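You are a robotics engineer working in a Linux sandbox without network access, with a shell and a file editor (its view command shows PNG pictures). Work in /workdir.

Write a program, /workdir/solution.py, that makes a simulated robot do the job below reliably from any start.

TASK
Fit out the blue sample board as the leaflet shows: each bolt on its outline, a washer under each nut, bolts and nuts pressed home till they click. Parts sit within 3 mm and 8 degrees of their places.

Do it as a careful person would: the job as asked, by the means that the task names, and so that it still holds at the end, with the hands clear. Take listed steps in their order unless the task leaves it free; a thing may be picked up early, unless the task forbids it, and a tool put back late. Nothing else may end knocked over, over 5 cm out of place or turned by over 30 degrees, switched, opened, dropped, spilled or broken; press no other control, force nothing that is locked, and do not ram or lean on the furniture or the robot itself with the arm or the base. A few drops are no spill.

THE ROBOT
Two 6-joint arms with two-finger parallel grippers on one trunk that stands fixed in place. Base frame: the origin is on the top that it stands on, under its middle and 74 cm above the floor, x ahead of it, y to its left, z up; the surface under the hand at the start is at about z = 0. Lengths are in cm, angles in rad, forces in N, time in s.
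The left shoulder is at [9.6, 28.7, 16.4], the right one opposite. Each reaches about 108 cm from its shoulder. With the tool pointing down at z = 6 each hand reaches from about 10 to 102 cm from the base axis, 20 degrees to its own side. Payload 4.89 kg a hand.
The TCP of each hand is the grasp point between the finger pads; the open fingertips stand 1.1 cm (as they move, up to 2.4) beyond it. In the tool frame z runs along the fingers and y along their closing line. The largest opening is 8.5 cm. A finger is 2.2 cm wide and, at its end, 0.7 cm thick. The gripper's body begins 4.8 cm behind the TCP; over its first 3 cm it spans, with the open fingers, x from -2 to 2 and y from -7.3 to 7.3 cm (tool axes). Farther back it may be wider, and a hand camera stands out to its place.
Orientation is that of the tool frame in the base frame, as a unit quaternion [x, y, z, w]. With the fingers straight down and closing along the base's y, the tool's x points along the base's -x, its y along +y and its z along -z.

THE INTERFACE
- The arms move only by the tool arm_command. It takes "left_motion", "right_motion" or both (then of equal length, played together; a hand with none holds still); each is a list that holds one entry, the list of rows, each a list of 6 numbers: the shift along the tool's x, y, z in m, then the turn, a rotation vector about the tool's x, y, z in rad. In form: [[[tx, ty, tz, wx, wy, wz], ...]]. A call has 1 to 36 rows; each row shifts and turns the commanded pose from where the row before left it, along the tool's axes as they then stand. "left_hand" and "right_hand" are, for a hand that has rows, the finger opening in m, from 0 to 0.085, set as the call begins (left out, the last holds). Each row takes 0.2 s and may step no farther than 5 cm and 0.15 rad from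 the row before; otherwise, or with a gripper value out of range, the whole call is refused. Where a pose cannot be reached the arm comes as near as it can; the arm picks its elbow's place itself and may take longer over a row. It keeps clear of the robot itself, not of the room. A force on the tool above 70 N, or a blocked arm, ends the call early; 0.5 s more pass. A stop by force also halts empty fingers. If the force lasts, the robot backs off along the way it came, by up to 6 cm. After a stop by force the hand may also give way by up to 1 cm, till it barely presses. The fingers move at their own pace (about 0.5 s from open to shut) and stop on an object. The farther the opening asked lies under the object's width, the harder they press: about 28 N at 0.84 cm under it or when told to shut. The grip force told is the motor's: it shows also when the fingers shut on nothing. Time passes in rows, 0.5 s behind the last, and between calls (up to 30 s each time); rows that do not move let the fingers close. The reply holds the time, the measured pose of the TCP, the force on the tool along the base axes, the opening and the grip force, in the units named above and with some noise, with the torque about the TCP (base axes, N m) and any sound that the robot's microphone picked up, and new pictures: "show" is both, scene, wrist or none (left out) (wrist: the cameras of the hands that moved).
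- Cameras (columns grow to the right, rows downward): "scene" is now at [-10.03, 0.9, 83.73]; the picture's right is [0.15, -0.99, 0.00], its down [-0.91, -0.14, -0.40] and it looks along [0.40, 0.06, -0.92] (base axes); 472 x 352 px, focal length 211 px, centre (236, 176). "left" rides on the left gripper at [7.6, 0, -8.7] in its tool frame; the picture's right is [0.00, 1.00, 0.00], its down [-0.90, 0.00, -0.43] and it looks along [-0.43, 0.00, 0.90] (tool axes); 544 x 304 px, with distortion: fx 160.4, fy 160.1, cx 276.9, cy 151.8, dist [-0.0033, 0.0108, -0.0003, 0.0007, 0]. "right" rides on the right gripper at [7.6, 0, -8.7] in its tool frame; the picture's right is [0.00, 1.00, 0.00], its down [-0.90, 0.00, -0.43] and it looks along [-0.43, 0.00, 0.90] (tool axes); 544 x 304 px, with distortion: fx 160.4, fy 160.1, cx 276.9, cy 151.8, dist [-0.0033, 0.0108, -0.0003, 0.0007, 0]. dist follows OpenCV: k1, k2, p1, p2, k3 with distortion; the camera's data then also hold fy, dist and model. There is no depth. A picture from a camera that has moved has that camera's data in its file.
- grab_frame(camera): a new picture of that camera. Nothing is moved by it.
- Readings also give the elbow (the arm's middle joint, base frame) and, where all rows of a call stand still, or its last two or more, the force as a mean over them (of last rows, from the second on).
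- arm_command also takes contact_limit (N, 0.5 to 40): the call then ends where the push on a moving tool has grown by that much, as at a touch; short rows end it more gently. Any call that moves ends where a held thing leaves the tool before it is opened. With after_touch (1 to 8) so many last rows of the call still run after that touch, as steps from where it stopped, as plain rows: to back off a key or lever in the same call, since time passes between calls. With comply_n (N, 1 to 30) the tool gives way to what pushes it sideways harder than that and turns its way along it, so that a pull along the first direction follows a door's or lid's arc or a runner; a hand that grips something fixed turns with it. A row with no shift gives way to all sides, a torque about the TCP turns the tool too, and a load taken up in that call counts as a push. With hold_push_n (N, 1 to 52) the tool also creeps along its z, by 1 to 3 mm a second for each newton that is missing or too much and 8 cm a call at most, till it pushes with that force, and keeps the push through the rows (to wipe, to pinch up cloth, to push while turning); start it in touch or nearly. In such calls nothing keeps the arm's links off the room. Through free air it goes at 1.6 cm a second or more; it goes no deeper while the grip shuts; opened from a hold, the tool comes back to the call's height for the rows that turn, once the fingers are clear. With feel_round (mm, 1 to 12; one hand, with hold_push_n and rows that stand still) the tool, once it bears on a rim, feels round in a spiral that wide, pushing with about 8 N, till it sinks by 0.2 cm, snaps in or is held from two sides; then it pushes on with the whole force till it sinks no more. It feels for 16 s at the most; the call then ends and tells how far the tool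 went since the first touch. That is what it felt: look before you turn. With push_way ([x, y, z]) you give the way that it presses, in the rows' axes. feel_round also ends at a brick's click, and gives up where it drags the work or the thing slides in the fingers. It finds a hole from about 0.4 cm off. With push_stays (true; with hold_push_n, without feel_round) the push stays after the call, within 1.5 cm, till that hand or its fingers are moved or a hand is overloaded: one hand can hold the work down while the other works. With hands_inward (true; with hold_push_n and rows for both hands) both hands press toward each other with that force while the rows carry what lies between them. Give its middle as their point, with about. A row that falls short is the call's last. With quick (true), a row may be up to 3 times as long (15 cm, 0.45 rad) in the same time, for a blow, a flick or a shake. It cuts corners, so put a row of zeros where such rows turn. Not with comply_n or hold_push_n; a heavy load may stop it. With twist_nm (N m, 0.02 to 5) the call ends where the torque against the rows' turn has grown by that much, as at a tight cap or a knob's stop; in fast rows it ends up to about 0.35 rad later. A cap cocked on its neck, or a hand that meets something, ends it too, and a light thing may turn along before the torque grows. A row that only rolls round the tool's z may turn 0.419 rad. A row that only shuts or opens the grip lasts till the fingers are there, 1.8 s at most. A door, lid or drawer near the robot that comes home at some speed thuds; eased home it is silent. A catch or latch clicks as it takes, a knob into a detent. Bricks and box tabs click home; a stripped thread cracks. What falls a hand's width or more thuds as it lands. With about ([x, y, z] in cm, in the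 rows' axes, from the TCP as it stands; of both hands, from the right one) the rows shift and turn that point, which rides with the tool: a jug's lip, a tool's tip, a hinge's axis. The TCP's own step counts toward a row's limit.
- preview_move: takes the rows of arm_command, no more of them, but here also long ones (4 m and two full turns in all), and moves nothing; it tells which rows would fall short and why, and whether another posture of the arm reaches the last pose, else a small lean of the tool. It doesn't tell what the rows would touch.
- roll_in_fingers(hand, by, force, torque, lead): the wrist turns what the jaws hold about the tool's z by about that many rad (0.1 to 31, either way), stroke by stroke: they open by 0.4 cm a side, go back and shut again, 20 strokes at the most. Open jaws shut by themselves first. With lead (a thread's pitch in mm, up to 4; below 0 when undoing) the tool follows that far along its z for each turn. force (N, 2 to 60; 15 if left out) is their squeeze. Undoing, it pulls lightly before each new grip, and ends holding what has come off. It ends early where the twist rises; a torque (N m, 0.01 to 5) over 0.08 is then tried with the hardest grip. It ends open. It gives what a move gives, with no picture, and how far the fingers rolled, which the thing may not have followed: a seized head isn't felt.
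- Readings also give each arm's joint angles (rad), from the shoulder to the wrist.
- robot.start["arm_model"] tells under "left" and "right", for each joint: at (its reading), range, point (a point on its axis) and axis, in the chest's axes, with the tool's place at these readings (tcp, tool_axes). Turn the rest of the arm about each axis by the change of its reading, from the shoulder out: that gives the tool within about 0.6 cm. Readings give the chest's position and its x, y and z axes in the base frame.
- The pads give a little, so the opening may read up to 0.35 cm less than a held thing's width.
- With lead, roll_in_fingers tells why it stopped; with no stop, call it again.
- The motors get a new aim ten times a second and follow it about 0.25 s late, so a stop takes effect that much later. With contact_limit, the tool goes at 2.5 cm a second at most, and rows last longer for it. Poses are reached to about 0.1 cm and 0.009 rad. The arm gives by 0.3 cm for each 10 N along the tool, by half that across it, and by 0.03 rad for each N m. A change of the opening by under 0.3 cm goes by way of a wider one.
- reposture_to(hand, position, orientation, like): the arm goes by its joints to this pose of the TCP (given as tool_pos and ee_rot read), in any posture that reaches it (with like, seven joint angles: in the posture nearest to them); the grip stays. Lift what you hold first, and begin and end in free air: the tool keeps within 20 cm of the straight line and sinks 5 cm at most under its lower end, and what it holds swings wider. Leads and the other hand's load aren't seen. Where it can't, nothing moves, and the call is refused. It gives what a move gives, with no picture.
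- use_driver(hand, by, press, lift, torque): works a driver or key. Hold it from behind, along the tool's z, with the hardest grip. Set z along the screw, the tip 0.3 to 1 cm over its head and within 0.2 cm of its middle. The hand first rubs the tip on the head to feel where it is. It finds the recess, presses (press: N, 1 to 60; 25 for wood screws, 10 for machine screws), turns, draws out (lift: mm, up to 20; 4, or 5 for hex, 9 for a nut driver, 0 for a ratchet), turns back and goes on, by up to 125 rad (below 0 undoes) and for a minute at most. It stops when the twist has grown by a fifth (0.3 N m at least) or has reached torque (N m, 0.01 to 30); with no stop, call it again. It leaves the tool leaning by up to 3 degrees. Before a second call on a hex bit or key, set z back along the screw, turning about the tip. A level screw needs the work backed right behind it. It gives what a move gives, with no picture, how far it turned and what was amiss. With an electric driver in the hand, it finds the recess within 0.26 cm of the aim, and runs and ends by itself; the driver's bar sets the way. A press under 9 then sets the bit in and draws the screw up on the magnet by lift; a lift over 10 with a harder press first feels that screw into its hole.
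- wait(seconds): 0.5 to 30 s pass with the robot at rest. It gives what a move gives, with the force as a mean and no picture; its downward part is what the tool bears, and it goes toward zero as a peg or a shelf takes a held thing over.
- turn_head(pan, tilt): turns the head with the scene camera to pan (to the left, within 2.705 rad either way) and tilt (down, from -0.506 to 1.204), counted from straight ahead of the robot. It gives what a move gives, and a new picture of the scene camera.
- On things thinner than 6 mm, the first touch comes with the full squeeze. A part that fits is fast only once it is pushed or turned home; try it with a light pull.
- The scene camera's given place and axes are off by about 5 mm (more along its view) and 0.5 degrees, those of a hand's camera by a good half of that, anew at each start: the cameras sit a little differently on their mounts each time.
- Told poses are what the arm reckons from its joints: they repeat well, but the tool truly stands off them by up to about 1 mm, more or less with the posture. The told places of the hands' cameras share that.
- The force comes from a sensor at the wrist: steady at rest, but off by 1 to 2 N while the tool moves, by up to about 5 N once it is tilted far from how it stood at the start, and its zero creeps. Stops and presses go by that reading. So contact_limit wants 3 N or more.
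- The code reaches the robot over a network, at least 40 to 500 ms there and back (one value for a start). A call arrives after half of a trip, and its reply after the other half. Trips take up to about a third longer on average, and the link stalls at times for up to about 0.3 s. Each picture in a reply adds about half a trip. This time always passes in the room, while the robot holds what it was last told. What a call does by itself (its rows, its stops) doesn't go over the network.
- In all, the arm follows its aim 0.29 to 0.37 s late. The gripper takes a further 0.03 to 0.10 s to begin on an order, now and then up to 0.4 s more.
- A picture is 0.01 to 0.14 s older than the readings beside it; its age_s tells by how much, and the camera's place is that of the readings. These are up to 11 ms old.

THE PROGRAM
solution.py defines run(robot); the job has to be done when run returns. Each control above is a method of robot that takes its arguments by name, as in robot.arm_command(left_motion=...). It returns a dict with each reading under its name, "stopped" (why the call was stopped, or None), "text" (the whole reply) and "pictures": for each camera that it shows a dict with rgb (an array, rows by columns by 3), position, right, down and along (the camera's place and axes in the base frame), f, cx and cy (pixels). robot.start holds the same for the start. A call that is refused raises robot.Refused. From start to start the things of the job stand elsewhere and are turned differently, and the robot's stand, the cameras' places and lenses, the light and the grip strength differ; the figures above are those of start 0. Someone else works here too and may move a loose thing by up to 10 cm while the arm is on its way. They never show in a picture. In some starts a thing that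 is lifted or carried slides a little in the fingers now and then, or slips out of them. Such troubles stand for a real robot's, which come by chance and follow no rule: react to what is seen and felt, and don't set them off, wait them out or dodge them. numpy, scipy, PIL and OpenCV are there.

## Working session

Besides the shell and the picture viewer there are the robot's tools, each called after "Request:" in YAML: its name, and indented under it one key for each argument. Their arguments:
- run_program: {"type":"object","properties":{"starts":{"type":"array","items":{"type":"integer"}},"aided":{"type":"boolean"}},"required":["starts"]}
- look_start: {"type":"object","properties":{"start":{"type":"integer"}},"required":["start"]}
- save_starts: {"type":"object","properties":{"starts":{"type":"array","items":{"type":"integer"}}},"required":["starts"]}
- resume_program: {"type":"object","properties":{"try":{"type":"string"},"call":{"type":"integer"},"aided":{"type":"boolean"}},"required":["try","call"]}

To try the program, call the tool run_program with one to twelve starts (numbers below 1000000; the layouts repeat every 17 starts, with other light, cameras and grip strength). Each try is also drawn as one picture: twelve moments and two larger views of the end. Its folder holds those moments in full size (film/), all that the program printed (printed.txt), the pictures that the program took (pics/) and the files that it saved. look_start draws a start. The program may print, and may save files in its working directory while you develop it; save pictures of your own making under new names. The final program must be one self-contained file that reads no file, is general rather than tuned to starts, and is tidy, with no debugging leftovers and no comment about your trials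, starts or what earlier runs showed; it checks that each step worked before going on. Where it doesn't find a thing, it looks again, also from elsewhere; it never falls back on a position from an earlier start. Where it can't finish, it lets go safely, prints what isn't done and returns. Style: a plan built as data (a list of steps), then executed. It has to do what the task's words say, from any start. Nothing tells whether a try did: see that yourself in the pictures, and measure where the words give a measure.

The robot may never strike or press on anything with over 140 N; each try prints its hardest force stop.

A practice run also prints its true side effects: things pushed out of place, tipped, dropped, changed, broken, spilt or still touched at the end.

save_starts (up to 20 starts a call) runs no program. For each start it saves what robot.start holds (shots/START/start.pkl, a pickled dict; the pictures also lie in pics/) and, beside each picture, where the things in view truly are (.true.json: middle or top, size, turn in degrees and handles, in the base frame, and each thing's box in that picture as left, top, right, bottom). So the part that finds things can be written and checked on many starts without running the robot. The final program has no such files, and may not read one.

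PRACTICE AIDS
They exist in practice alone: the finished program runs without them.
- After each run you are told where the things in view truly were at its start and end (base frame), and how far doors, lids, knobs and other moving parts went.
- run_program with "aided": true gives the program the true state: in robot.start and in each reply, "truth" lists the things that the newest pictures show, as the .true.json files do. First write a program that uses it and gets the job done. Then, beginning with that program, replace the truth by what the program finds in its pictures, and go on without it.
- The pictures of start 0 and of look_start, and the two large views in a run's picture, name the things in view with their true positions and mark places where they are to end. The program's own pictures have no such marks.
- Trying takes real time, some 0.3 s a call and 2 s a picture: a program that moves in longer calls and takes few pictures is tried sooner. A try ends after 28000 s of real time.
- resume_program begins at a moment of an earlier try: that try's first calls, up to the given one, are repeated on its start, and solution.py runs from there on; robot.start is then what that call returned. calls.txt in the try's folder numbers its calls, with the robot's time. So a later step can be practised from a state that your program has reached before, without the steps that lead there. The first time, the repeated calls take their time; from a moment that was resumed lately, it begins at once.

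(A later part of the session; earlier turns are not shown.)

```bash
cd /workdir && cat src/e_arm.py src/f_grasp.py
```

```text
# ---------------------------------------------------------------- moving an arm

WIDE_OPEN = 8.5
LIFT_Z, TRAVEL_Z, SURVEY_Z, PARK_Z = 8.0, 11.5, 16.0, 42.0
ARM_OFFSET = 13.33
EASY_REACH = (23.0, 84.0)
STIFFNESS = np.array([67.0, 67.0, 33.0])


class Setback(Exception):
    """A step did not work, and is to be begun again."""


class Link:
    """The robot, with an ear on every reply: it counts the parts that click home, less those that pop out again."""

    def __init__(self, robot):
        self.robot = robot
        self.clicks = 0

    def call(self, control, **arguments):
        try:
            reply = getattr(self.robot, control)(**arguments)
        except self.robot.Refused as refusal:
            raise Setback(f"the robot refused: {refusal}") from refusal
        heard = str(reply.get("heard", ""))
        self.clicks += heard.count("snap") + heard.count("click") - heard.count("pop")
        return reply


def lifted(frame):
    return raised(frame, max(LIFT_Z - frame[0][2], 0))


def hover(frame):
    """The frame lifted off the table, then drawn back along the fingers to the height of travel."""
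    position, axes = lifted(frame)
    return position + axes[:, 2] / axes[2, 2] * max(TRAVEL_Z - position[2], 0), axes


class Arm:
    def __init__(self, link, side):
        self.link, self.side = link, side
        self.sign = 1 if side == "left" else -1
        self.base = np.array([6.0, 42.0 * self.sign])
        self.mount = np.zeros(6)
        self.fence = np.inf
        self._note(link.robot.start)

    def _note(self, reply):
        self.position = np.array(reply[f"{self.side}_tool_pos"], float)
        self.axes = Rotation.from_quat(reply[f"{self.side}_ee_rot"]).as_matrix()
        self.force = np.array(reply[f"{self.side}_force"], float)
        self.opening = reply[f"{self.side}_opening"]

    @property
    def frame(self):
        return self.position, self.axes

    def polar(self, frame):
        """A frame as the arm's azimuth, reach and height, and the hand's spin, lean and roll."""
        offset = frame[0][:2] - self.base
        reach = np.sqrt(max(offset @ offset - ARM_OFFSET ** 2, 1.0))
        azimuth = wrap(np.arctan2(offset[1], offset[0]) + self.sign * np.arctan2(ARM_OFFSET, reach))
        yaw = 2 * np.arctan2(*Rotation.from_matrix(frame[1] @ FINGERS_DOWN).as_quat()[2:])
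        roll, lean, _ = turn_between(pointing_down(yaw), frame[1])
        return np.array([azimuth, reach, frame[0][2], wrap(yaw - azimuth), lean, roll])

    def from_polar(self, azimuth, reach, z, spin=0.0, lean=0.0, roll=0.0):
        position = at_height(self.base, z) + turned(azimuth) @ (reach, -self.sign * ARM_OFFSET, 0)
        return position, pointing_down(azimuth + spin, lean, roll)

    def over(self, point, z, spin=0.0):
        """An upright frame over this point, spun from the way that the arm reaches out."""
        position = at_height(point, z)
        return position, pointing_down(self.polar((position, FINGERS_DOWN))[0] + spin)

    def strain(self, point):
        """How awkward it is for this arm to work at this point of the table."""
        reach = self.polar(self.over(point, 0))[1]
        return abs(reach - np.clip(reach, *EASY_REACH)) + 0.02 * reach

    def freed(self, frame):
        """The nearest frame where the hand can turn freely: off the arm's base, the camera post and the fence."""
        azimuth, reach, *rest = self.polar(frame)
        position, axes = self.from_polar(azimuth, max(reach, 28), *rest)
        position[0] = np.clip(position[0], 20 if abs(position[1]) < 28 else -np.inf, self.fence)
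        return position, axes

    def swing(self, start, goal):
        """Frames on a way round the arm's own base, on which the wrist doesn't wind up."""
        first = self.polar(start)
        change = self.polar(goal) - first
        count = int(max(abs(change[0]) / 0.25, abs(change[3]) / 0.8)) + 1
        return [self.freed(self.from_polar(*(first + change * k / count))) for k in range(1, count)] + [goal]

    def route(self, goal):
        """Frames on a way up, across and down."""
        start, end = hover(self.frame), hover(goal)
        near = norm(start[0] - end[0]) < 14 and norm(turn_between(start[1], end[1])) < 0.5
        near &= abs(self.polar(start)[3] - self.polar(end)[3]) < np.pi
        across = [] if near else [self.freed(start), *self.swing(self.freed(start), self.freed(end))]
        return [lifted(self.frame), start, *across, end, lifted(goal), goal]

    def _rows(self, frames, step, turn):
        rows, (position, axes) = [], self.frame
        for target, target_axes in frames:
            shift, spin = target - position, turn_between(axes, target_axes)
            count = int(np.ceil(max(norm(shift) / step, norm(spin) / turn) - 1e-6))
            for _ in range(count):
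                rows.append(np.append(shift @ axes / count / 100, spin / count).tolist())
                axes = axes @ rotation(spin / count)
            position = target
        return rows

    def reaches(self, goal):
        """Whether the arm can take the route to this frame, with a little room to spare on the way down."""
        way = self.route(goal)
        way[-3:] = [(position + side, axes) for position, axes in way[-3:] for side in circle(4)]
        reply = self.link.call("preview_move", **{f"{self.side}_motion": [self._rows(way, 100, 2.0)[:36]]})
        return "would fall short" not in reply["text"]

    def move(self, *frames, opening=None, step=4.5, rest=0, **options):
        """Go through these frames, then rest for so many rows; gives the last reply."""
        rows = self._rows(frames, step, 0.145) + [[0.0] * 6] * rest or [[0.0] * 6]
        if opening is not None:
            options[f"{self.side}_hand"] = float(min(opening, WIDE_OPEN)) / 100
        while True:
            options[f"{self.side}_motion"], rows = [rows[:36]], rows[36:]
            reply = self.link.call("arm_command", **options)
            self._note(reply)
            if reply["stopped"] or not rows:
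                return reply

    def go(self, *frames, **options):
        """A move that has to arrive."""
        for way in (frames, frames[-1:]):
            if self.move(*way, **options)["stopped"]:
                raise Setback(f"the {self.side} arm was stopped")
            miss = norm(self.position - way[-1][0]) + 8 * norm(turn_between(self.axes, way[-1][1]))
            if not 1 < miss < 3:
                break
        if miss > 1:
            raise Setback(f"the {self.side} arm fell short")

    def travel(self, goal):
        """Take the route to this frame, feeling the way wherever the hand is low enough to meet things."""
        way = self.route(goal)
        first = 2 if self.position[2] < TRAVEL_Z - 0.5 else 0
        if first:
            self.go(*way[:first], contact_limit=12)
        if goal[0][2] < TRAVEL_Z - 0.5:
            self.go(*way[first:-2])
            self.go(*way[-2:], contact_limit=8)
        else:
            self.go(*way[first:])

    def shift(self, by, **options):
        return self.move((self.position + by, self.axes), **options)

    def lower(self, frame, limit=4):
        """Go gently toward this frame; tells whether something stopped the hand."""
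        return bool(self.move(frame, step=0.2, contact_limit=limit)["stopped"])

    def home_in(self, frame):
        for _ in range(3):
            self.go(frame, step=1.0, rest=1)
            if norm((self.position - frame[0])[:2]) < 0.04:
                break

    def grip(self, opening):
        self.move(opening=opening, rest=3)

    def look(self, board=None):
        picture = self.move(rest=1, show="wrist")["pictures"][self.side]
        return View(picture, self.frame, self.opening, self.mount, board)

    def back_off(self):
        """Get up and into the open as far as possible, whatever went wrong."""
        for onward in (lifted, hover, self.freed, hover):
            self.move(onward(self.frame), contact_limit=15)

    def unpark(self):
        self.go(*self.swing(self.frame, self._ready()))

    def park(self):
        """Swing round to the back, where the shoulder and the elbow leave the table to the other arm."""
        parked = self.from_polar(2.85 * self.sign, 44, PARK_Z)
        if self.position[2] < PARK_Z - 1:
            self.travel(self._ready())
        if norm(self.position - parked[0]) > 1:
            self.go(*self.swing(self.frame, parked))

    def _ready(self):
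        return self.from_polar(0.0, 32, PARK_Z)
# ---------------------------------------------------------------- choosing a grasp

# hold is the part's frame in the tool's axes; slack is how far short of its frame the grasp still holds.
Grasp = namedtuple("Grasp", "frame opening hold slack cost")
CAMERA_BODY = grid([5, 10], [-2.5, 2.5], [-12, -7])
LEANS = (0, 0.2, -0.2, 0.4, -0.4, 0.6, -0.6)
WASHER_FALL = 0.5


def clear_of_leaflet(frame, opening, leaflet):
    """Whether the hand keeps off the leaflet and whatever stands behind it."""
    points = placed(frame, np.vstack(hand_pieces(opening) + [CAMERA_BODY]))
    depth, across, z = ((points - at_height(leaflet, 0)) @ turned(leaflet[2])).T
    over_face = (z * LEAFLET_LEAN - depth * LEAFLET_HEIGHT) / np.hypot(LEAFLET_LEAN, LEAFLET_HEIGHT)
    gaps = np.minimum(np.maximum(over_face, np.abs(across) - LEAFLET_HALF_WIDTH), LEAFLET_DEPTH - depth)
    return bool(np.all(gaps > np.minimum(0.4 * z - 0.8, 1.2)))


def crowding(frame, opening, views, on_board):
    """The share of the room that the fingers need through which no view shows bare ground."""
    y, z = opening / 2, fingertip(opening)
    points = placed(frame, np.array([(x, side * (y + out), z - up) for x in (-1.2, 0, 1.2) for side in (-1, 1)
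                                     for out, up in ((0.2, 0.2), (0.9, 0.2), (1.5, 1.8), (3.0, 4.5))]))
    return 1 - np.any([view.shows_ground(points, on_board) for view in views], 0).mean()


def hold_at(along, beyond, turn, lean):
    """The frame, in the tool's axes, of a part whose point along its x lies so far beyond the TCP."""
    axes = pointing_down(turn, lean).T
    return beyond * UP - along * axes[:, 0], axes


def grasps(part, pose, floor):
    """Ways to take the part: as deep in the fingers as the floor under it, and later the board, allow."""
    size, (centre, axes) = part.size, frame_of(pose)
    rolls, shifts, clearance = (0,), (0,), min(0.1, part.height - 0.3)
    if part.kind == "bolt":
        turns, deepest, least = (0, np.pi), min(part.seat[2] - 0.3, 1.1), 0.25
        # The shank's middle is free in the rest, and somewhat more of it between the board's clips.
        rolls, shifts = (0, 0.25, -0.25), (0, size.head + 2.5 - size.length / 2, 0.3 * size.length - 1.55)
    elif part.kind == "washer":
        turns, deepest, least = np.arange(12) * np.pi / 6, part.height / 2 + WASHER_FALL, -0.05
    else:
        turns, deepest, least = np.arange(6) * np.pi / 3, 0.4 * part.height - 0.1, -0.05
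    for turn, lean, roll, along, margin in product(turns, LEANS, rolls, shifts, (1.1, 0.5)):
        opening = part.width + margin
        tool = axes @ rotation([roll, 0, 0]) @ pointing_down(turn, lean)
        corner = 1.1 * abs(tool[2, 0]) + (opening / 2 + 0.7) * abs(tool[2, 1])
        depth = min((centre[2] - floor - clearance - corner) / -tool[2, 2], (deepest - 1.1 * abs(np.sin(lean))) / np.cos(lean))
        slack = depth + 0.5 * abs(lean) - least
        if slack >= 0 and tool[2, 2] < -0.7:
            beyond = fingertip(part.width) - depth
            position = centre + along * axes[:, 0] - beyond * tool[:, 2]
            hold = hold_at(along, beyond, turn if part.kind == "bolt" else 0, lean)
            cost = 5 * abs(lean) + 5 * abs(tool[2, 1]) + (2 if centre[2] > part.lying_z + 1 else 0.3) * (along != 0) - 0.6 * margin
            yield Grasp((position, tool), opening, hold, slack, cost)


def touches(part):
    """Holds in which the fingertips rest on top of the part."""
    return [hold_at(0, fingertip(0) + part.height / 2 / np.cos(lean) + 1.1 * abs(np.tan(lean)), turn, lean)
            for lean in LEANS[:5] for turn in (0, np.pi)]


def seat_turns(part):
    """The turns about the upright in which the part may be set; at 0 and pi the fingers keep farthest off the bolts."""
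    return (0,) if part.kind == "bolt" else np.arange(6) * np.pi / 3


def seat_frame(part, board, hold, turn):
    """Where the tool is when the part that it holds sits in its place."""
    axes = turned(board[3] + np.pi / 2 + turn) @ hold[1].T
    return from_board(board, part.seat) - axes @ hold[0], axes
```

```bash
cd /workdir && head -c 29000 src/g_job.py
```

```text
# ---------------------------------------------------------------- the job

TABLE = ((-6, 63), (-56, 69))
SUPPORTS = {"bolt": (0.0, 1.7), "washer": (0.0, 2.6), "nut": (0.0,)}
STRAY_SUPPORTS = (0.0, 1.2, BOARD_TOP, 2.8, 3.8)
STRAY_REACH = 12
LENIENCY = 0.13
BOLT_LEEWAY = 0.35
# x, y, z, yaw and lean of the left hand as it surveys its side of the table
STATIONS = ((12, 14, 12, -2.8, 0), (27, 36, 16, 0, 0.4), (42, 50, 16, 0, 0.2), (44, 24, 16, 0, 0))

Sighting = namedtuple("Sighting", "score pose views")


def square(middle, reach):
    return [(value - reach, value + reach) for value in middle[:2]]


class Job:
    def __init__(self, robot):
        self.link = Link(robot)
        self.arms = {side: Arm(self.link, side) for side in ("left", "right")}
        self.arm = None             # the arm at work; the other is parked
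        self.board = None
        self.leaflet = None
        self.surveys = [[]]         # lists of views, each of one state of the table
        self.doubts = []            # (part, pose) where a part was sought in vain
        self.tried = []             # (part, grasp)
        self.strays = {}            # part: where it was lost, or last seen since
        self.carried = None         # (part, the frame from which it was taken)
        self.fitted = []

    def use(self, arm):
        """Bring this arm over the table, and the other one out of its way."""
        if arm is not self.arm:
            if self.arm:
                self.arm.park()
            self.arm = arm
            arm.unpark()
        return arm

    def arms_for(self, *points):
        return sorted(self.arms.values(), key=lambda arm: sum(map(arm.strain, points)) - (arm is self.arm))

    def allows(self, frame, opening):
        """A quick test of a frame against the arm's range and the leaflet."""
        _, reach, _, spin, _, _ = self.arm.polar((frame[0] - 20 * frame[1][:, 2], frame[1]))
        return 10 < reach < 90 and abs(spin) < 2.95 and clear_of_leaflet(frame, opening, self.leaflet)

    def look_from(self, frames):
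        """Views from those of these frames that the hand can go to."""
        for frame in frames:
            if clear_of_leaflet(frame, self.arm.opening, self.leaflet) and self.arm.reaches(frame):
                self.arm.travel(frame)
                yield self.arm.look(self.board)

    # ------------------------------------------------------------ getting to know the table

    def look_over_table(self):
        for arm in self.arms.values():
            arm.park()
        self.arm = None
        for pan, tilt in ((0.0, 1.15), (0.25, 1.0), (-0.25, 1.0)):
            view = View(self.link.call("turn_head", pan=pan, tilt=tilt)["pictures"]["scene"])
            board = spot_board(view)
            if board is not None:
                self.board, self.leaflet = board, find_leaflet(view)
                trace('   leaflet', self.leaflet, 'board', self.board)  #dev
                for arm in self.arms.values():
                    arm.fence = self.leaflet[0] - 5
                return
        raise Setback("the board is not in sight")

    def calibrate_camera(self, side):
        arm = self.use(self.arms[side])
        x, y = np.clip(self.board[0], 25, self.leaflet[0] - 8), self.board[1]
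        views = list(self.look_from(arm.over((x, y + aside), TRAVEL_Z, spin)
                                    for aside, spin in ((5, -2.3), (-5, -0.8), (5, 0.8), (-5, 2.3))))
        result = calibrate(views) if len(views) > 2 else None
        if result is None:
            self.look_over_table()
            raise Setback("the views of the board don't agree")
        arm.mount, self.board = result
        self.surveys[-1] += views
        keep('mount', side, arm.mount)  #dev

    def survey(self, side):
        arm = self.use(self.arms[side])
        arm.grip(WIDE_OPEN)
        self.surveys[-1] += self.look_from((np.array([x, arm.sign * y, z], float), pointing_down(arm.sign * yaw, lean))
                                           for x, y, z, yaw, lean in STATIONS)

    def look_round(self, point):
        arm = self.use(self.arms_for(point)[0])
        arm.grip(WIDE_OPEN)
        self.surveys.append(list(self.look_from(arm.freed(arm.over(point, TRAVEL_Z, spin)) for spin in (-2.1, 0, 2.1))))
        return self.surveys[-1]

    def find_board(self):
        """Bring the board's pose up to date: it is loose, and may have been moved."""
        board = track_board(self.arm.look(), self.board)
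        if board is None:
            frames = (self.arm.freed(self.arm.over(self.board, SURVEY_Z, spin)) for spin in (0, 1.5, -1.5))
            guesses = ((view, spot_board(view)) for view in self.look_from(frames))
            found = (track_board(view, guess) for view, guess in guesses if guess is not None)
            board = next((board for board in found if board is not None), None)
        if board is None:
            raise Setback("the board is not in sight")
        self.board = board

    # ------------------------------------------------------------ finding a part

    def rivals(self, part):
        """The loose parts that might be taken for this one."""
        others = (Part(kind, column) for kind in SUPPORTS for column in range(len(SIZES)))
        return [other for other in others if other != part and other not in self.fitted
                and (other.kind == "bolt") == (part.kind == "bolt")
                and abs(np.log(other.width / part.width)) < (0.3 if other.kind == part.kind else 0.2)]

    def may_lie_at(self, part, pose):
        if over_board(self.board, pose):
            taken = (other.seat for other in self.fitted if other.column != part.column)
            return (part in self.strays and pose[2] > BOARD_TOP
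                    and all(norm((to_board(self.board, pose[:3]) - seat)[:2]) > 1 for seat in taken))
        depth, across, _ = (pose[:3] - self.leaflet) @ turned(self.leaflet[2])
        return (norm(pose[:2]) > 4.5 and all(norm(pose[:2] - arm.base) > 7.5 for arm in self.arms.values())
                and depth < (0.5 if abs(across) < LEAFLET_HALF_WIDTH - 0.5 else LEAFLET_DEPTH))

    def rival_score(self, part, pose, views):
        """How well the likeliest other part explains what shows at this pose, on this part's scale of scores."""
        scores = [0.0]
        for other in self.rivals(part):
            alike = other.kind == part.kind
            for support in (pose[2] - part.lying_z,) if alike else SUPPORTS[other.kind]:
                start = slid(part, pose, views, other, support + other.lying_z) * (1, 1, 1, 1, alike)
                scores.append(settle(other, start, views)[0] + GOOD_FIT[part.kind] - GOOD_FIT[other.kind])
        return max(scores)

    def search(self, part, views, area, doubts=()):
        """The likeliest place of the part in these views. A place counts less where it is in doubt, where it suits
        another part better, or where steel lay already before the part strayed."""
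        stray = part in self.strays
        poses = likely_poses(part, views, area, STRAY_SUPPORTS if stray else SUPPORTS[part.kind],
                             lambda pose: self.may_lie_at(part, pose), 12 if stray else 6)
        best, least = Sighting(-np.inf, None, views), GOOD_FIT[part.kind] - LENIENCY
        for fit, pose in sorted((settle(part, pose, views, stray) for pose in poses), key=lambda found: -found[0]):
            before, now = (steel_at(seen, placed(frame_of(pose), spine(part))).mean() for seen in (self.surveys[0], views))
            fallen_here = stray and before < 0.6 * now
            doubt = 0.2 * sum(other == part and norm(pose[:2] - spot[:2]) < 1.5 for other, spot in doubts)
            score = fit - 0.2 * (stray and not fallen_here)
            if score > max(least, best.score + doubt):
                trace(f'      candidate {fit:.2f} {score - doubt:.2f} rival {self.rival_score(part, pose, views):.2f}', pose, truth_error(part, pose))  #dev
                score -= (0.5 if fallen_here else 2) * max(self.rival_score(part, pose, views) - fit, 0)
                if score > max(least, best.score + doubt):
                    best = Sighting(score - doubt, pose, views)
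        return best

    def find_upright(self, part, views):
        """The top of a stray nut or washer that stands on its rim: a new patch of steel amid bare ground; or None."""
        xs, ys = (np.arange(low, high, 0.2) for low, high in square(self.strays[part], STRAY_REACH))
        feet = grid(xs, ys, [0])
        feet[:, 2] = self.floor_under(feet)
        tops = feet + 0.9 * part.width * UP

        def blurred(values, width):
            return cv2.GaussianBlur(values.astype(np.float32).reshape(len(xs), -1), (0, 0), width / 0.2).ravel()

        new = blurred(steel_at(views, tops), 0.16 * part.width) - 3 * blurred(steel_at(self.surveys[0], tops), 0.6)
        new *= blurred(np.any([view.shows_ground(feet, feet[:, 2] > 0) for view in views], 0), part.width / 2) > 0.3
        for other in self.fitted:
            new *= footprint(other, (to_board(self.board, tops) - other.seat) @ turned(np.pi / 2)) > 0.7
        top = tops[new.argmax()]
        trace(f'      upright {new.max():.2f}', top, truth_error(part, np.append(top, (0, 0))))  #dev
        return top if new.max() > 0.25 and self.may_lie_at(part, top) else None

    def topple(self, part, top, yaw):
        """Push a part over by its top with the back of a finger, toward yaw or away from it."""
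        arm, views = self.arm, self.surveys[-1]
        middle = top + (fingertip(0) - 0.15 * part.width) * UP
        axes = min((pointing_down(yaw + side * np.pi / 2) for side in (-1, 1)), key=lambda a: abs(arm.polar((top, a))[3]))
        starts = [(middle + side * (0.6 * part.width + 1.5) * axes[:, 1], axes) for side in (-1, 1)]
        arm.grip(0.0)
        for start in sorted(starts, key=lambda frame: crowding(frame, 0, views, over_board(self.board, top))):
            end = middle + 0.25 * (middle - start[0]), axes
            if self.allows(start, 0) and self.allows(end, 0) and arm.reaches(start):
                with suppress(Setback):
                    arm.travel(start)
                    arm.lower(end, 4)
                arm.back_off()
                return

    def sightings(self, part):
        """What shows of the part round the place where it was lost, then in the surveys at hand, then in new ones."""
        for push in range(4 * (part in self.strays)):
            views = self.look_round(self.strays[part])
            keep('stray', part, self.strays[part], len(views), self.board, [tuple(p) for p in self.fitted], self.leaflet)  #dev
            yield self.search(part, views, square(self.strays[part], STRAY_REACH), self.doubts)
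            top = self.find_upright(part, views) if part.kind != "bolt" and push < 3 else None
            if top is None:
                break
            self.topple(part, top, len(self.surveys) * 1.1)
        yield max((self.search(part, views, TABLE, self.doubts) for views in self.surveys[:1] + self.surveys[1:][-2:]),
                  key=lambda sighting: sighting.score)
        self.surveys.append([])
        for arm in self.arms_for():
            self.survey(arm.side)
            yield self.search(part, self.surveys[-1], TABLE, self.doubts)

    def locate(self, part):
        """Where the part seems to be. Once it has been lost or missed, a weak sighting is the last resort."""
        wary = part in self.strays or any(other == part for other, _ in self.doubts)
        found = []
        for sighting in self.sightings(part):
            if sighting.pose is not None:
                found.append(sighting)
                if not wary or sighting.score > GOOD_FIT[part.kind]:
                    break
        if not found:
            raise Setback("it is not in sight")
        return max(found, key=lambda sighting: sighting.score)

    def forget(self, part, pose):
        """Strike the part from the surveys at a place that it has left."""
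        rim = placed(frame_of(pose), outline(part)[0])
        for views in self.surveys:
            for view in views:
                view.erase(np.vstack([rim, rim - 0.7 * part.height * UP]))

    def forget_if_gone(self, part, pose, views):
        rim = placed(frame_of(pose), outline(part)[0])
        if any(view.shows_ground(rim, over_board(self.board, pose)).mean() > 0.7 for view in views):
            self.forget(part, pose)

    def approach(self, part, sighting):
        """Bring a hand over the place where the part was seen, and look for it closely from two sides."""
        pose = sighting.pose
        for arm in self.arms_for(pose, from_board(self.board, part.seat)):
            self.use(arm).grip(part.width + 1.7)
            grasp = self.choose_grasp(part, sighting)
            if grasp:
                break
        else:
            self.doubts.append((part, pose))
            raise Setback("neither hand reaches it")
        position, axes = hover(grasp.frame)
        asides = ((-4, 6, 0), (-4, -6, 0), (0, 0, 0), (-6, 0, 0), (5, 0, 0))
        views = list(islice(self.look_from((at_height(position + axes @ aside, TRAVEL_Z), axes) for aside in asides), 2))
        keep('close', part, pose, len(views), self.board, [tuple(p) for p in self.fitted], self.leaflet)  #dev
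        found = self.search(part, views, square(pose, 2))
        if found.score < GOOD_FIT[part.kind]:
            found = max(found, self.search(part, views, square(pose, 15), self.doubts), key=lambda other: other.score)
            self.doubts.append((part, pose))
            self.forget_if_gone(part, pose, views)
        if found.pose is None:
            raise Setback("it isn't where it was seen")
        if part in self.strays and found.score > GOOD_FIT[part.kind]:
            self.strays[part] = found.pose[:3]
        return found

    # ------------------------------------------------------------ taking a part

    def floor_under(self, points):
        return BOARD_TOP * over_board(self.board, points)

    def choose_grasp(self, part, sighting):
        """The best grasp with which the arm at work can both take the part and set it; None if there is none."""
        arm, pose, floor = self.arm, sighting.pose, self.floor_under(sighting.pose)
        near = norm((arm.position - pose[:3])[:2]) < 12
        tried = [grasp for other, grasp in self.tried if other == part]

        def cost(grasp):
            turning = norm(turn_between(arm.axes, grasp.frame[1])) if near else abs(arm.polar(grasp.frame)[3])
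            repeats = sum(norm(grasp.frame[0] - other.frame[0]) < 0.4 and grasp.opening >= other.opening
                          and norm(turn_between(grasp.frame[1], other.frame[1])) < 0.15 for other in tried)
            by_post = ramp(norm(placed(grasp.frame, CAMERA_IN_TOOL)[0, :2]), 14, 6)
            return (grasp.cost + 0.2 * turning + 3 * repeats + by_post
                    + 4 * crowding(grasp.frame, grasp.opening, sighting.views, floor > 0))

        out_of_reach = []
        for grasp in sorted((grasp for grasp in grasps(part, pose, floor) if self.allows(*grasp[:2])), key=cost):
            if not any(np.allclose(grasp.frame[1], axes) for axes in out_of_reach):
                if arm.reaches(grasp.frame) and self.choose_setting(part, [grasp.hold]):
                    trace('      grasp', arm.side, round(cost(grasp), 2), arm.polar(grasp.frame), round(grasp.opening, 2), grasp.hold[0], len(out_of_reach))  #dev
                    return grasp
                out_of_reach.append(grasp.frame[1])
        return None

    def pick(self, part):
        """Take the part; gives its frame in the tool's axes."""
        sighting = self.locate(part)
        for _ in range(3):
            earlier, sighting = sighting, self.approach(part, sighting)
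            if norm(sighting.pose[:2] - earlier.pose[:2]) < 2.5:
                break
        arm, grasp = self.arm, self.choose_grasp(part, sighting)
        if grasp is None:
            raise Setback("there is no room to take it")
        self.tried.append((part, grasp))
        standoff = part.height + 1.5
        arm.travel(raised(grasp.frame, standoff))
        view = arm.look(self.board)
        keep('pick', part, sighting.pose, len(sighting.views) + 1)  #dev
        _, pose = fit_part(part, sighting.pose, sighting.views + [view], 0.4 * np.array(SPREADS[part.kind]))
        score, _ = fit_part(part, pose, [view], (0.03, 0.03, 0, 0, 0))
        trace(f'      exact {score:.2f}', pose, truth_error(part, pose))  #dev
        if score < 0.6 * GOOD_FIT[part.kind]:
            self.forget_if_gone(part, sighting.pose, [view])
            raise Setback("it isn't under the hand")
        grasp = min((other for other in grasps(part, pose, self.floor_under(pose)) if other.opening == grasp.opening),
                    key=lambda other: norm(other.hold[0] - grasp.hold[0]) + 5 * norm(turn_between(other.frame[1], arm.axes)),
                    default=grasp)
        hold = self.close_on(grasp, standoff - 0.6)
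        keep('grip', part, hold)  #dev
        if not self.spans(part):
            if part in self.strays or any(self.spans(other) for other in self.rivals(part)):
                self.doubts.append((part, pose))
            raise Setback(f"the fingers closed to {arm.opening} cm")
        self.carried = part, arm.frame
        self.doubts = [doubt for doubt in self.doubts if doubt[0] != part]
        self.forget(part, pose)
        return hold

    def close_on(self, grasp, standoff):
        """Go down round the part and shut the fingers; gives the hold that results."""
        arm = self.arm
        arm.grip(grasp.opening)
        arm.home_in(raised(grasp.frame, standoff))
        if arm.lower(grasp.frame, 5):
            arm.shift(0.05 * UP)
        miss = arm.position - grasp.frame[0]
        if miss[2] > grasp.slack + 0.1 or norm(miss[:2]) > 0.4:
            raise Setback("the fingers don't get down beside it")
        arm.grip(0.0)
        arm.look()  #dev
        arm.move(rest=2)
        trace('      grip', arm.opening, 'miss', miss, 'F', arm.force)  #dev
        return grasp.hold[0] - miss @ arm.axes * (1, 0, 1), grasp.hold[1]

    def spans(self, part):
        """Whether the fingers have closed on something of just this part's width."""
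        return -0.05 * part.width - 0.07 < self.arm.opening - part.width < 0.08

    def holds(self, part):
        return self.arm.opening > part.width - 0.4

    # ------------------------------------------------------------ setting a part

    def choose_setting(self, part, holds):
        """The easiest of these holds, with a turn on the board, in which the arm reaches the part's place."""
        def cost(setting):
            _, _, _, spin, lean, _ = self.arm.polar(seat_frame(part, self.board, *setting))
            return abs(spin) + 5 * abs(np.sin(setting[1])) + 40 * abs(lean)

        for setting in sorted(product(holds, seat_turns(part)), key=cost):
            frame = seat_frame(part, self.board, *setting)
            if self.allows(frame, part.width + 1) and self.arm.reaches(frame):
                return setting
        return None

    def line_up(self, part, setting, offset):
        """Come down, watching the board, to this offset in its axes from the part's place; gives the tool's frame
        at that place."""
        def aim():
            position, axes = seat_frame(part, self.board, *setting)
            return position + turned(self.board[3]) @ offset, axes

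        for _ in range(3):
            self.arm.travel(hover(aim()))
            self.find_board()
            self.arm.travel(raised(aim(), 0.4))
            self.find_board()
            if norm(self.arm.position - aim()[0]) < 0.8:
                self.arm.home_in(aim())
                return seat_frame(part, self.board, *setting)
        raise Setback("the board doesn't stay in sight")

    def feel_for_clip(self, entry, unloaded):
        """Lower a bolt into the mouth of its clips, then slide it along till its head touches the first of them."""
        arm, onward = self.arm, turned(self.board[3])[:, 1]
        for _ in range(2):
            if not arm.lower(entry, 5):
                break
        for step in (BOLT_LEEWAY - 0.1, 0.12, 0.12, 0.12, 0.12, 0.12):
            arm.shift(step * onward, rest=2)
            push = (unloaded - arm.force) @ onward
            trace('      slide', round((arm.position - entry[0]) @ onward - BOLT_LEEWAY, 2), round(arm.position[2] - entry[0][2], 2), round(push, 1))  #dev
            if push > 3:
                arm.shift(-(push / STIFFNESS[0] + 0.1) * onward, rest=1)
                return
        raise Setback("its head doesn't meet the clip")

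    def press(self, unloaded, clicks, most):
        """Push down step by step, giving way sideways, till the push has grown to the most; tells whether a
        further click came before that."""
        arm = self.arm
        for _ in range(20):
            load = arm.force - unloaded
            trace('      press', arm.position, load, self.link.clicks - clicks)  #dev
            if self.link.clicks > clicks or load[2] > most:
                break
            arm.shift(np.append(np.clip(0.7 * load[:2] / STIFFNESS[:2], -0.1, 0.1), -0.15), rest=2)
        clicked = self.link.clicks > clicks
        arm.shift(0.7 * (arm.force - unloaded - 6 * UP) / STIFFNESS, rest=2)
        trace('      eased', arm.force - unloaded, self.link.clicks - clicks)  #dev
        return clicked

    def place(self, part, hold):
        """Set the part that the hand holds in its place, and let go of it."""
        arm, size, setting = self.arm, part.size, self.choose_setting(part, [hold])
        if setting is None:
            raise Setback("its place is out of reach")
        entry = (0, -BOLT_LEEWAY, size.thread) if part.kind == "bolt" else (0, 0, size.washer_high + size.nut_high)
        seat = self.line_up(part, setting, entry + 0.9 * UP)
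        keep('over', part, hold, self.board)  #dev
        trace('      over', truth_seat(part), 'F', arm.force)  #dev
        if not self.holds(part):
            raise Setback("it has left the fingers")
        arm.move(rest=2)
        unloaded, clicks = arm.force, self.link.clicks
        if part.kind == "bolt":
            self.feel_for_clip((at_height(arm.position, seat[0][2] + 0.65 * size.thread), seat[1]), unloaded)
            seat = at_height(arm.position, seat[0][2]), seat[1]
        arm.lower(raised(seat, -0.2))
        trace('      in', arm.position - seat[0], 'F', arm.force - unloaded)  #dev
        down = seat[0][2] + (WASHER_FALL + 0.45 if part.kind == "washer" else 0.6)
        if part.kind != "bolt" and arm.position[2] > down:
            arm.move(rest=3, hold_push_n=8, feel_round=5, push_way=(-UP @ arm.axes).tolist())
            trace('      felt', arm.position - seat[0], 'F', arm.force - unloaded)  #dev
        if part.kind != "washer" and self.holds(part):
            self.press(unloaded, clicks, 20)
        if self.link.clicks <= clicks and not (self.holds(part) and arm.position[2] < down):
            raise Setback("it didn't go home")
        arm.grip(part.width + 0.7)
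        self.carried = None
        self.strays.pop(part, None)
        self.fitted.append(part)
        arm.travel(hover(arm.frame))
        arm.look()  #dev
        keep('done', part, self.board)  #dev
        trace('      done', self.link.clicks - clicks, truth_seat(part))  #dev
        if part.kind != "washer" and self.link.clicks <= clicks:
            self.press_home(part)

    def press_home(self, part):
        """Press a part that lies in its place with the fingertips: a bolt on its shank, a nut on both sides of its peg."""
        for arm in self.arms_for(from_board(self.board, part.seat)):
            self.use(arm).grip(0.0 if part.kind == "bolt" else part.size.thread)
            setting = self.choose_setting(part, touches(part))
            if setting:
                break
        else:
            raise Setback(f"neither hand reaches the {part}")
        seat = self.line_up(part, setting, 1.2 * UP)
        unloaded, clicks = arm.force, self.link.clicks
        arm.lower(raised(seat, -0.2))
        trace('      touch', part, arm.position - seat[0], 'F', arm.force - unloaded)  #dev
        if not self.press(unloaded, clicks, 10) and abs(arm.position[2] - seat[0][2]) > 0.35:
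            self.fitted.remove(part)
            self.strays[part] = arm.position
            raise Setback(f"the {part} has left its place")
        arm.travel(hover(arm.frame))
        trace('      repressed', self.link.clicks - clicks, truth_seat(part))  #dev

    def fit(self, part):
        if part.kind == "nut" and Part("washer", part.column) not in self.fitted:
            raise Setback("its washer is missing")
        if part not in self.fitted:
            self.place(part, self.pick(part))

    def unclicked(self):
        return sum(part.kind != "washer" for part in self.fitted) - self.link.clicks

    def count_clicks(self):
        """Press the bolts and nuts once more for as long as one of them is loose; fit again any that has strayed."""
        for part in list(self.fitted):
            if part.kind != "washer" and self.unclicked() > 0:
                self.press_home(part)
        for part in list(self.strays):
            self.fit(part)
        trace('      clicks', self.link.clicks, 'short', self.unclicked())  #dev
        if self.unclicked() > 0:
            raise Setback(f"{self.unclicked()} of them didn't")

    def stand_clear(self):
        arm = self.arm
        arm.travel(arm.freed(arm.over(self.board, 25)))
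        arm.grip(WIDE_OPEN)
        arm.look()  #dev
        trace('      END', *(f'\n           END {part} {truth_seat(part)}' for part in self.fitted))  #dev

    def recover(self):
        """After a setback: put down what the hand holds, where it came from if that can be done, and back off."""
        arm = self.arm
        if arm is None:
            return
        if self.carried:
            part, origin = self.carried
            arm.move(rest=3)
            with suppress(Setback):
                if self.holds(part):
                    arm.back_off()
                    arm.travel(raised(origin, 1.5))
            if self.holds(part):
                arm.lower((at_height(arm.position, 2), arm.axes), 5)
            self.carried, self.strays[part] = None, arm.position
            trace('      LOST', part, arm.position, arm.opening)  #dev
        arm.grip(arm.opening + 0.6)
        arm.back_off()


# ---------------------------------------------------------------- the plan

Step = namedtuple("Step", "stage title action arguments", defaults=[()])


def fitting(kind):
    parts = [Part(kind, column) for column in reversed(range(len(SIZES)))]
    return [Step(kind, f"fit the {part}", Job.fit, (part,)) for part in parts]


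PLAN = [
    Step("overview", "look over the table", Job.look_over_table),
    Step("survey", "calibrate the right camera", Job.calibrate_camera, ("right",)),
    Step("survey", "survey the right side", Job.survey, ("right",)),
    Step("survey", "calibrate the left camera", Job.calibrate_camera, ("left",)),
    Step("survey", "survey the left side", Job.survey, ("left",)),
    *fitting("bolt"),
    Step("bolt", "see that all bolts have clicked", Job.count_clicks),
    *fitting("washer"),
    *fitting("nut"),
    Step("check", "see that all bolts and nuts have clicked", Job.count_clicks),
    Step("end", "move the hands clear", Job.stand_clear),
]
VITAL_STAGES = ("overview", "survey")
ATTEMPTS, PASSES = 4, 2


def attempt(job, step):
    """Try a step a few times; tells whether it worked."""
    trace(step.title)  #dev
    for _ in range(ATTEMPTS):
        try:
            step.action(job, *step.arguments)
            return True
        except Setback as setback:
            print(f"{step.title}: {setback}")
            with suppress(Setback):
                job.recover()
    return False


def run(robot):
    """Work through the plan stage by stage; a step that fails gets another turn at the end of its stage."""
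    job, undone = Job(robot), []
    for _, steps in groupby(PLAN, key=lambda step: step.stage):
        pending = list(steps)
        if not any(step.stage in VITAL_STAGES for step in undone):
            for _ in range(PASSES):
                pending = [step for step in pending if not attempt(job, step)]
        undone += pending
    for step in undone:
        print(f"Not done: {step.title}")
    if not undone:
        print("The board is fitted out.")
```

```bash
cd /workdir && tail -c +29001 src/g_job.py | head -5; ls dev; cat dev/build.py dev/ed.py dev/x4.py dev/replay.py dev/load.py; ls runs 2>/dev/null | tail -30; ls
```

```text
a.txt
b.txt
base.py
build.py
calls.py
cam.py
crop.py
crop2.py
devtail.py
drops.pkl
ed.py
load.py
mkdrops.py
mkpegs.py
mkset.py
mksv.py
mont.py
mounts.pkl
pegs.pkl
pic.py
picks.pkl
poses.pkl
rep.py
replay.py
show.sh
slips.py
src_old
sum.py
sv
t1.py
t10.py
t11.py
t12.py
t13.py
t14.py
t15.py
t16.py
t17.py
t18.py
t19.py
t2.py
t20.py
t21.py
t22.py
t23.py
t24.py
t25.py
t3.py
t4.py
t5.py
t6.py
t7.py
t8.py
t9.py
truthloc.py
x1.py
x2.py
x3.py
x4.py
import sys,glob,re
s=''.join(open(f).read() for f in sorted(glob.glob('/workdir/src/[a-y]_*.py')))
if 'final' in sys.argv: s=''.join(l for l in s.splitlines(True) if not l.rstrip().endswith('#dev'))
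else:
    for extra in sys.argv[1:]: s+='\n'+open(extra).read()
    s+=open('/workdir/dev/devtail.py').read()
s=re.sub(r'\n+(# -{64} )',r'\n\n\n\1',s)
compile(s,'s','exec'); open('/workdir/solution.py','w').write(s); print(len(s.splitlines()),'lines')
def sub(name,*pairs):
    import glob
    p=glob.glob(f'/workdir/src/{name}_*.py')[0] if len(name)==1 else name; s=open(p).read()
    for a,b in zip(pairs[::2],pairs[1::2]):
        if isinstance(a,tuple):
            i=s.index(a[0]); j=s.index(a[1],i) if a[1] else len(s); s=s[:i]+b+s[j:]
        else:
            assert s.count(a)==1,(s.count(a),a); s=s.replace(a,b)
    open(p,'w').write(s)
# dev only: let parts slip on purpose, then recover for real
_CAP = [2400]
_place = Job.place; _rng = []; _slipped = set()
_P = globals().get('_P', {'bolt': 0.4, 'washer': 0.6, 'nut': 0.5})
def _slip(self, part, hold):
    if not _rng: _rng.append(np.random.default_rng(int(self.board[0] * 1000)))
    r, arm = _rng[0], self.arm
    if part in _slipped or r.random() > _P[part.kind]: _slipped.add(part); return _place(self, part, hold)
    _slipped.add(part); u = r.random(); setting = self.choose_setting(part, [hold]); seat = seat_frame(part, self.board, *setting)
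    if u < 0.4: arm.go((at_height(arm.position, r.uniform(max(5.5, arm.position[2] + 2), 11)), arm.axes)); how = 'lift'; v = UP * 0.5
    elif u < 0.8:
        k = r.random() ** 1.5; a, b = hover(arm.frame), hover(seat); how = 'way'
        arm.travel(arm.freed((a[0] + k * (b[0] - a[0]), a[1]))); v = (b[0] - a[0]) / norm(b[0] - a[0]) * r.uniform(0, 1.5)
    else: arm.travel(raised(seat, r.uniform(3.5, 6.5))); how = 'over'; v = 0 * UP
    arm.move((arm.position + 3 * v, arm.axes), step=max(norm(v), .1), opening=part.width + 0.7, rest=2); arm.move(rest=2); arm.grip(0.0)
    raise Setback(f"SLIP {how}")
Job.place = _slip
# replay a run's own program on its logged replies up to call n; gives namespace and job
import pickle,sys,re
def replay(run,n,src=None):
    f=open(f'/workdir/runs/{run}/log.pkl','rb'); C=[]
    while True:
        try: t,x=pickle.load(f)
        except Exception: break
        if t=='call': C.append(x)
    s=open(src or f'/workdir/runs/{run}/solution.py').read().replace("open('out.txt', 'w')","open('/tmp/replay.txt','w')").replace("open('log.pkl', 'wb')","open('/dev/null','wb')")
    ns={}; exec(s,ns); jobs=[]; J=ns['Job']; init=J.__init__
    def hook(self,r): jobs.append(self); init(self,r)
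    J.__init__=hook
    class Stop(BaseException): pass
    class R:
        class Refused(Exception): pass
        start=C[0][3]; k=0
        def __getattr__(s,name):
            def call(**kw):
                if R.k>=n: raise Stop
                x=C[R.k]; R.k+=1; assert x[1]==name,(x[0],x[1],name); return x[3]
            return call
    st=dict(C[0][3]); st['left_tool_pos']=[57,42,29]; R.start=st
    try: ns['run'](R())
    except Stop: pass
    return ns,jobs[0]
import glob,pickle,sys,time,re
def trace(*a):
    if VERBOSE: print(*a)
VERBOSE=True
for f in sorted(glob.glob('/workdir/src/[a-y]_*.py')): exec(compile(open(f).read(),f,'exec'))
np.set_printoptions(suppress=True,linewidth=200,precision=3,legacy='1.25')
NAMES=['ten','twelve','sixteen','twenty','twenty-four']
def mkview(d,h=None,mount=np.zeros(6),board=None):
    if h is None: h=[k for k in d['pictures'] if k!='scene'][0]
    if h=='scene': return View(d['pictures'][h])
    return View(d['pictures'][h],(np.array(d[h+'_tool_pos']),Rotation.from_quat(d[h+'_ee_rot']).as_matrix()),d[h+'_opening'],mount,board)
def tname(p): return f'size {NAMES[p.column]} {p.kind}'
def keep(*a): pass
def readlog(run):
    f=open(run+'/log.pkl','rb'); out=[]
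    while True:
        try: out.append(pickle.load(f))
        except Exception: return out
def events(run):
    """yield (tag,args,pics,truth,mounts,n): pics = list of (reply, side) so far"""
    pics=[]; T={}; M={'left':np.zeros(6),'right':np.zeros(6)}; n=0
    for tag,x in readlog(run):
        if tag=='call':
            n,d=x[0],x[3]
            for t in d.get('truth') or []: T[t['name']]=t
            for h in d.get('pictures',{}):
                if h!='scene': d['n']=n; pics.append((d,h))
        elif tag=='mount': M[x[0]]=x[1]
        else: yield tag,x,[(d,h,M[h]) for d,h in pics],dict(T),n
def tile(v,pts,size=200,pad=8,tint=False,text=''):
    px=v.project(pts); c=(px.max(0)+px.min(0))/2; r=np.ptp(px,axis=0).max()*.5+pad; k=size/2/r
    A=np.array([[-k,0,size/2+k*c[0]],[0,-k,size/2+k*c[1]]])
    im=cv2.warpAffine(v.rgb,A,(size,size),flags=cv2.INTER_CUBIC).clip(0,255).astype(np.uint8)[...,::-1].copy()
    if tint: im=cv2.applyColorMap(np.clip((cv2.warpAffine(v.layers,A,(size,size))[...,0]+.1)/.7*255,0,255).astype(np.uint8),cv2.COLORMAP_JET)
    for q in -(px-c)*k+size/2: cv2.circle(im,tuple(q.round().astype(int)),1,(0,0,0) if tint else (0,0,255),-1)
    cv2.putText(im,text,(3,12),0,.45,(0,255,255),1)
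    return im
def sheet(ims,cols):
    while len(ims)%cols: ims.append(ims[0]*0)
    cv2.imwrite('/workdir/v/a.png',np.vstack([np.hstack(ims[i:i+cols]) for i in range(0,len(ims),cols)]))
def truth_error(*a): return ''
009_start2
010_start7
011_start9
012_start0
012_start10
012_start12
012_start14
013_start10
013_start11
013_start12
013_start13
013_start15
013_start16
013_start2
013_start4
013_start6
014_start35
014_start37
014_start39
014_start41
014_start42
014_start43
015_start45
015_start52
015_start54
015_start56
015_start58
015_start59
015_start60
015_start64
dev
pics
runs
shots
solution.py
src
start0
v
```

```bash
cd /workdir && cat dev/devtail.py dev/sum.py dev/slips.py dev/t22.py dev/t25.py dev/show.sh | head -230
```

```text
# ---- dev logging
import pickle as _pk, builtins as _b, traceback as _tb
np.set_printoptions(suppress=True, linewidth=200, precision=2, legacy='1.25')
_out = None; _log = None; _TRUTH = {}; _N = [0, 0.0]
_NAMES = ['ten', 'twelve', 'sixteen', 'twenty', 'twenty-four']
def trace(*a): _b.print(f'{_N[0]:4d}', *a, file=_out, flush=True)
def print(*a): trace('PRINT', *a)
def keep(tag, *a): _pk.dump((tag, [tuple(x) if isinstance(x, Part) else x for x in a]), _log); _log.flush()
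def _true(part): return _TRUTH.get(f'size {_NAMES[part.column]} {part.kind}')
def truth_error(part, pose):
    t = _true(part)
    if not t: return ''
    per = {'bolt': 2 * np.pi, 'nut': np.pi / 3, 'washer': 1e-9}[part.kind]
    return f"TRUE err {(pose[:3] - t['centre']) @ turned(pose[3])} yaw {np.degrees(wrap(pose[3] - np.radians(t['yaw'] + 90), per)):.0f} tilt {t['tilt']}"
def truth_seat(part):
    t, b = _true(part), _TRUTH.get('blue sample board')
    if not t or not b: return ''
    return f"TRUE seat {to_board(np.array([*b['centre'][:2], BOARD_TOP, np.radians(b['yaw'])]), t['centre']) - part.seat} yaw {t['yaw'] - b['yaw']} tilt {t['tilt']}"
class _Enough(Exception): pass
_CAP = globals().get('_CAP', [1300])
class _Proxy:
    def __init__(s, robot): s._r = robot; s.start = robot.start; s.Refused = robot.Refused
    def __getattr__(s, name):
        def call(**kw):
            d = getattr(s._r, name)(**kw); _N[0] += 1
            if _N[0] > _CAP[0]: raise _Enough
            for t in d.get('truth') or []: _TRUTH[t['name']] = t
            extra = [l[:150] for l in d['text'].split('\n') if not l.startswith(('left_', 'right_', 'chest', 'head ', 'time', 'left joints', 'right joints', 'stops so far')) and 'changed by as much' not in l]
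            if extra and (name != 'preview_move' or 'would fall' in d['text']): trace('         >', name[:7], extra)
            _pk.dump(('call', (_N[0], name, kw, dict(d))), _log); _log.flush()
            return d
        return call
_run = run
def run(robot):
    global _out, _log
    _out = open('out.txt', 'w'); _log = open('log.pkl', 'wb')
    try: _run(_Proxy(robot))
    except _Enough: trace('PRINT CAPPED')
    except Exception: trace(_tb.format_exc()); raise
import sys,glob,re,collections
import numpy as np
for run in sorted(glob.glob(f'/workdir/runs/{sys.argv[1]}'),key=lambda r:(r[14:17],int(r.split('start')[1]))):
    t=open(run+'/out.txt').read(); n=int(run.split('start')[1])
    P=collections.OrderedDict()
    for c,m in re.findall(r'(\d+) PRINT (.*)',t): P.setdefault(m.replace('fit the ',''),[]).append(c)
    E=[(p,np.array(v.split(),float),float(y),int(tl)) for p,v,y,tl in re.findall(r'END (M\d+ \w+) TRUE seat \[(.*?)\] yaw (\S+) tilt (\d+)',t)]
    worst=max(E,key=lambda e:np.linalg.norm(e[1])) if E else None
    print(run[14:],f'(L{n%17})',len(E),'parts; worst',worst and (worst[0],worst[1].tolist()),re.findall(r'clicks (.*)',t)[-1:], 'lost',re.findall(r'(\d+) +LOST (M\d+ \w)',t),'repress',t.count('repressed'), 'TRACEBACK' if 'Traceback' in t else '')
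    for k,v in P.items():
        if 'fitted out' not in k: print('     ',k,','.join(v[:8]))
import sys,glob,re
short={"don't get down":'DOWN',"not in sight":'UNSEEN',"isn't where":'GONE',"closed to":'WIDTH',"go home":'HOME',"meet the clip":'CLIP',"neither":'REACH',"no room":'ROOM',"under the hand":'UNDER',"stopped":'STOP',"missing":None}
for run in sorted(glob.glob(f'/workdir/runs/{sys.argv[1]}')):
    t=open(run+'/out.txt').read(); out=[]
    for blk in re.split(r'\n(?= *\d+ (?:fit the|see that|move the))',t):
        P=re.findall(r'(\d+) PRINT fit the (M\d+ \w)\w+: (.*)',blk)
        if not P or 'missing' in P[0][2]: continue
        if 'SLIP' not in blk and any(o.startswith(P[0][1]) for o in out): out.append(P[0][1]+' again '+('ok' if '  done' in blk else 'FAIL')); continue
        out.append(P[0][1]+' '+' '.join(next((v for k,v in short.items() if k in m),m.replace('SLIP ',''))+'@'+n for n,_,m in P)+(' ok' if '  done' in blk else ' FAIL'))
    print(run[14:],'Traceback' in t); print('   '+'\n   '.join(out))
# stray search on the forced drops: kinds or indices
exec(open('/workdir/dev/load.py').read())
VERBOSE='-v' in sys.argv
D=pickle.load(open('/workdir/dev/drops.pkl','rb')); ims=[]
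def fake(board,leaflet,fitted=(),strays=()):
    class R: start={f'{s}_{k}':v for s in('left','right') for k,v in dict(tool_pos=[0,0,0],ee_rot=[0,1,0,0],force=[0,0,0],opening=8).items()}
    j=Job(R); j.board,j.leaflet,j.fitted,j.strays=board,leaflet,[Part(*q) for q in fitted],{p:None for p in strays}; return j
S0={}
def first(e):
    if e['run'] not in S0: S0.clear(); S0[e['run']]=pickle.load(open(f"/workdir/dev/sv/{e['run']}.pkl",'rb'))
    s=S0[e['run']]; j=fake(e['board'],e['leaflet']); j.surveys=[[mkview(*a,e['board']) for a in s['pics']]]; p=Part(*e['part'])
    order=[Part(k,c) for k in('bolt','washer','nut') for c in range(5)[::-1]]
    for q in order[:order.index(p)+1]:
        t=s['T'].get(tname(q))
        if t: j.forget(q,np.array([*t['centre'],np.radians(t['yaw']+90),0]))
    return j.surveys[0]
if __name__=='__main__':
  for i,e in enumerate(D):
    p=Part(*e['part']); t=e['T'][tname(p)]; c=np.array(t['centre'])
    if p.kind not in sys.argv[1:] and str(i) not in sys.argv[1:]: continue
    j=fake(e['board'],e['leaflet'],e['fitted'],[p]); F=[mkview(*a,e['board']) for a in e['far']]; C=[mkview(*a,e['board']) for a in e['close']]; t0=time.time()
    j.surveys=[first(e)]
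    def say(s):
        if s.pose is None: return 'NONE'
        err=s.pose[:3]-c; bad=norm(err[:2])>(1.2 if p.kind=='bolt' else .6)
        dy=np.degrees(wrap(s.pose[3]-np.radians(t['yaw']+90))) if p.kind=='bolt' else 0
        what=min(e['T'].values(),key=lambda o:norm(s.pose[:2]-o['centre'][:2])); what=what['name'][5:] if norm(s.pose[:2]-what['centre'][:2])<2 else np.round(to_board(e['board'],s.pose[:3]),0)
        return f"{s.score:.2f} "+(f"BAD {what}" if bad else f"{np.round(err,1)}"+(f" p{s.pose[4]:.2f}" if abs(s.pose[4])>.1 else '')+(f' dy{dy:.0f}' if abs(dy)>8 else ''))
    a=j.search(p,F,square(e['at'],12)); start=a.pose if a.pose is not None and norm(a.pose[:2]-c[:2])<2 else c
    b=j.search(p,C,square(start,2))
    print(i,p,f"z{c[2]} t{t['tilt']} B{int(over_board(e['board'],c))}|",say(a),'|',say(b),f'{time.time()-t0:.0f}s')
    if '-p' in sys.argv:
        for s,V in((a,F[:2]),(b,C)):
            for v in V:
                if s.pose is not None: ims.append(tile(v,placed(frame_of(s.pose),outline(p)[0]),150,8,text=f'{i} {s.score:.2f}'))
  if ims: sheet(ims,8)
# first-survey search on all saved surveys: best true and best false score
__name__='x'; exec(open('/workdir/dev/t22.py').read())
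for f in sorted(glob.glob('/workdir/dev/sv/'+(sys.argv[3] if len(sys.argv)>3 else '*')))[int(sys.argv[1])::2]:
    s=pickle.load(open(f,'rb')); b=s['T']['blue sample board']; board=np.array([*b['centre'][:2],BOARD_TOP,np.radians(b['yaw'])])
    j=fake(board,s['leaflet']); V=[mkview(*a,board) for a in s['pics']]; j.surveys=[V]; line=f[16:-4]
    for kind in('bolt','washer','nut'):
        for c in range(5)[::-1]:
            p=Part(kind,c); t=s['T'].get(tname(p))
            if t:
                true=np.array([*t['centre'],np.radians(t['yaw']+90),0])
                if kind[0] in sys.argv[2]:
                    a=j.search(p,V,TABLE); j.forget(p,true); o=j.search(p,V,TABLE)
                    ok=a.pose is not None and norm(a.pose[:2]-true[:2])<1.5
                    what=lambda q:min(s['T'].values(),key=lambda o:norm(q[:2]-o['centre'][:2]))['name'][5:]+str(np.round(q[:3]))
                    if not ok or a.score-o.score<.08: line+=f' | {p} {a.score:.2f}{"" if ok else " WRONG"} next {o.score:.2f} {what(o.pose) if o.pose is not None else ""}'
                else: j.forget(p,true)
            j.fitted.append(p)
    print(line)
#!/bin/bash
# run from to
awk -v a=$2 -v b=$3 '$1+0>=a && $1+0<=b' /workdir/runs/$1/out.txt | grep -v "stops so far\|> preview\|board \[" | sed 's/  */ /g; s/\[ /[/g; s/TRUE //' | cut -c1-${4:-150}
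```

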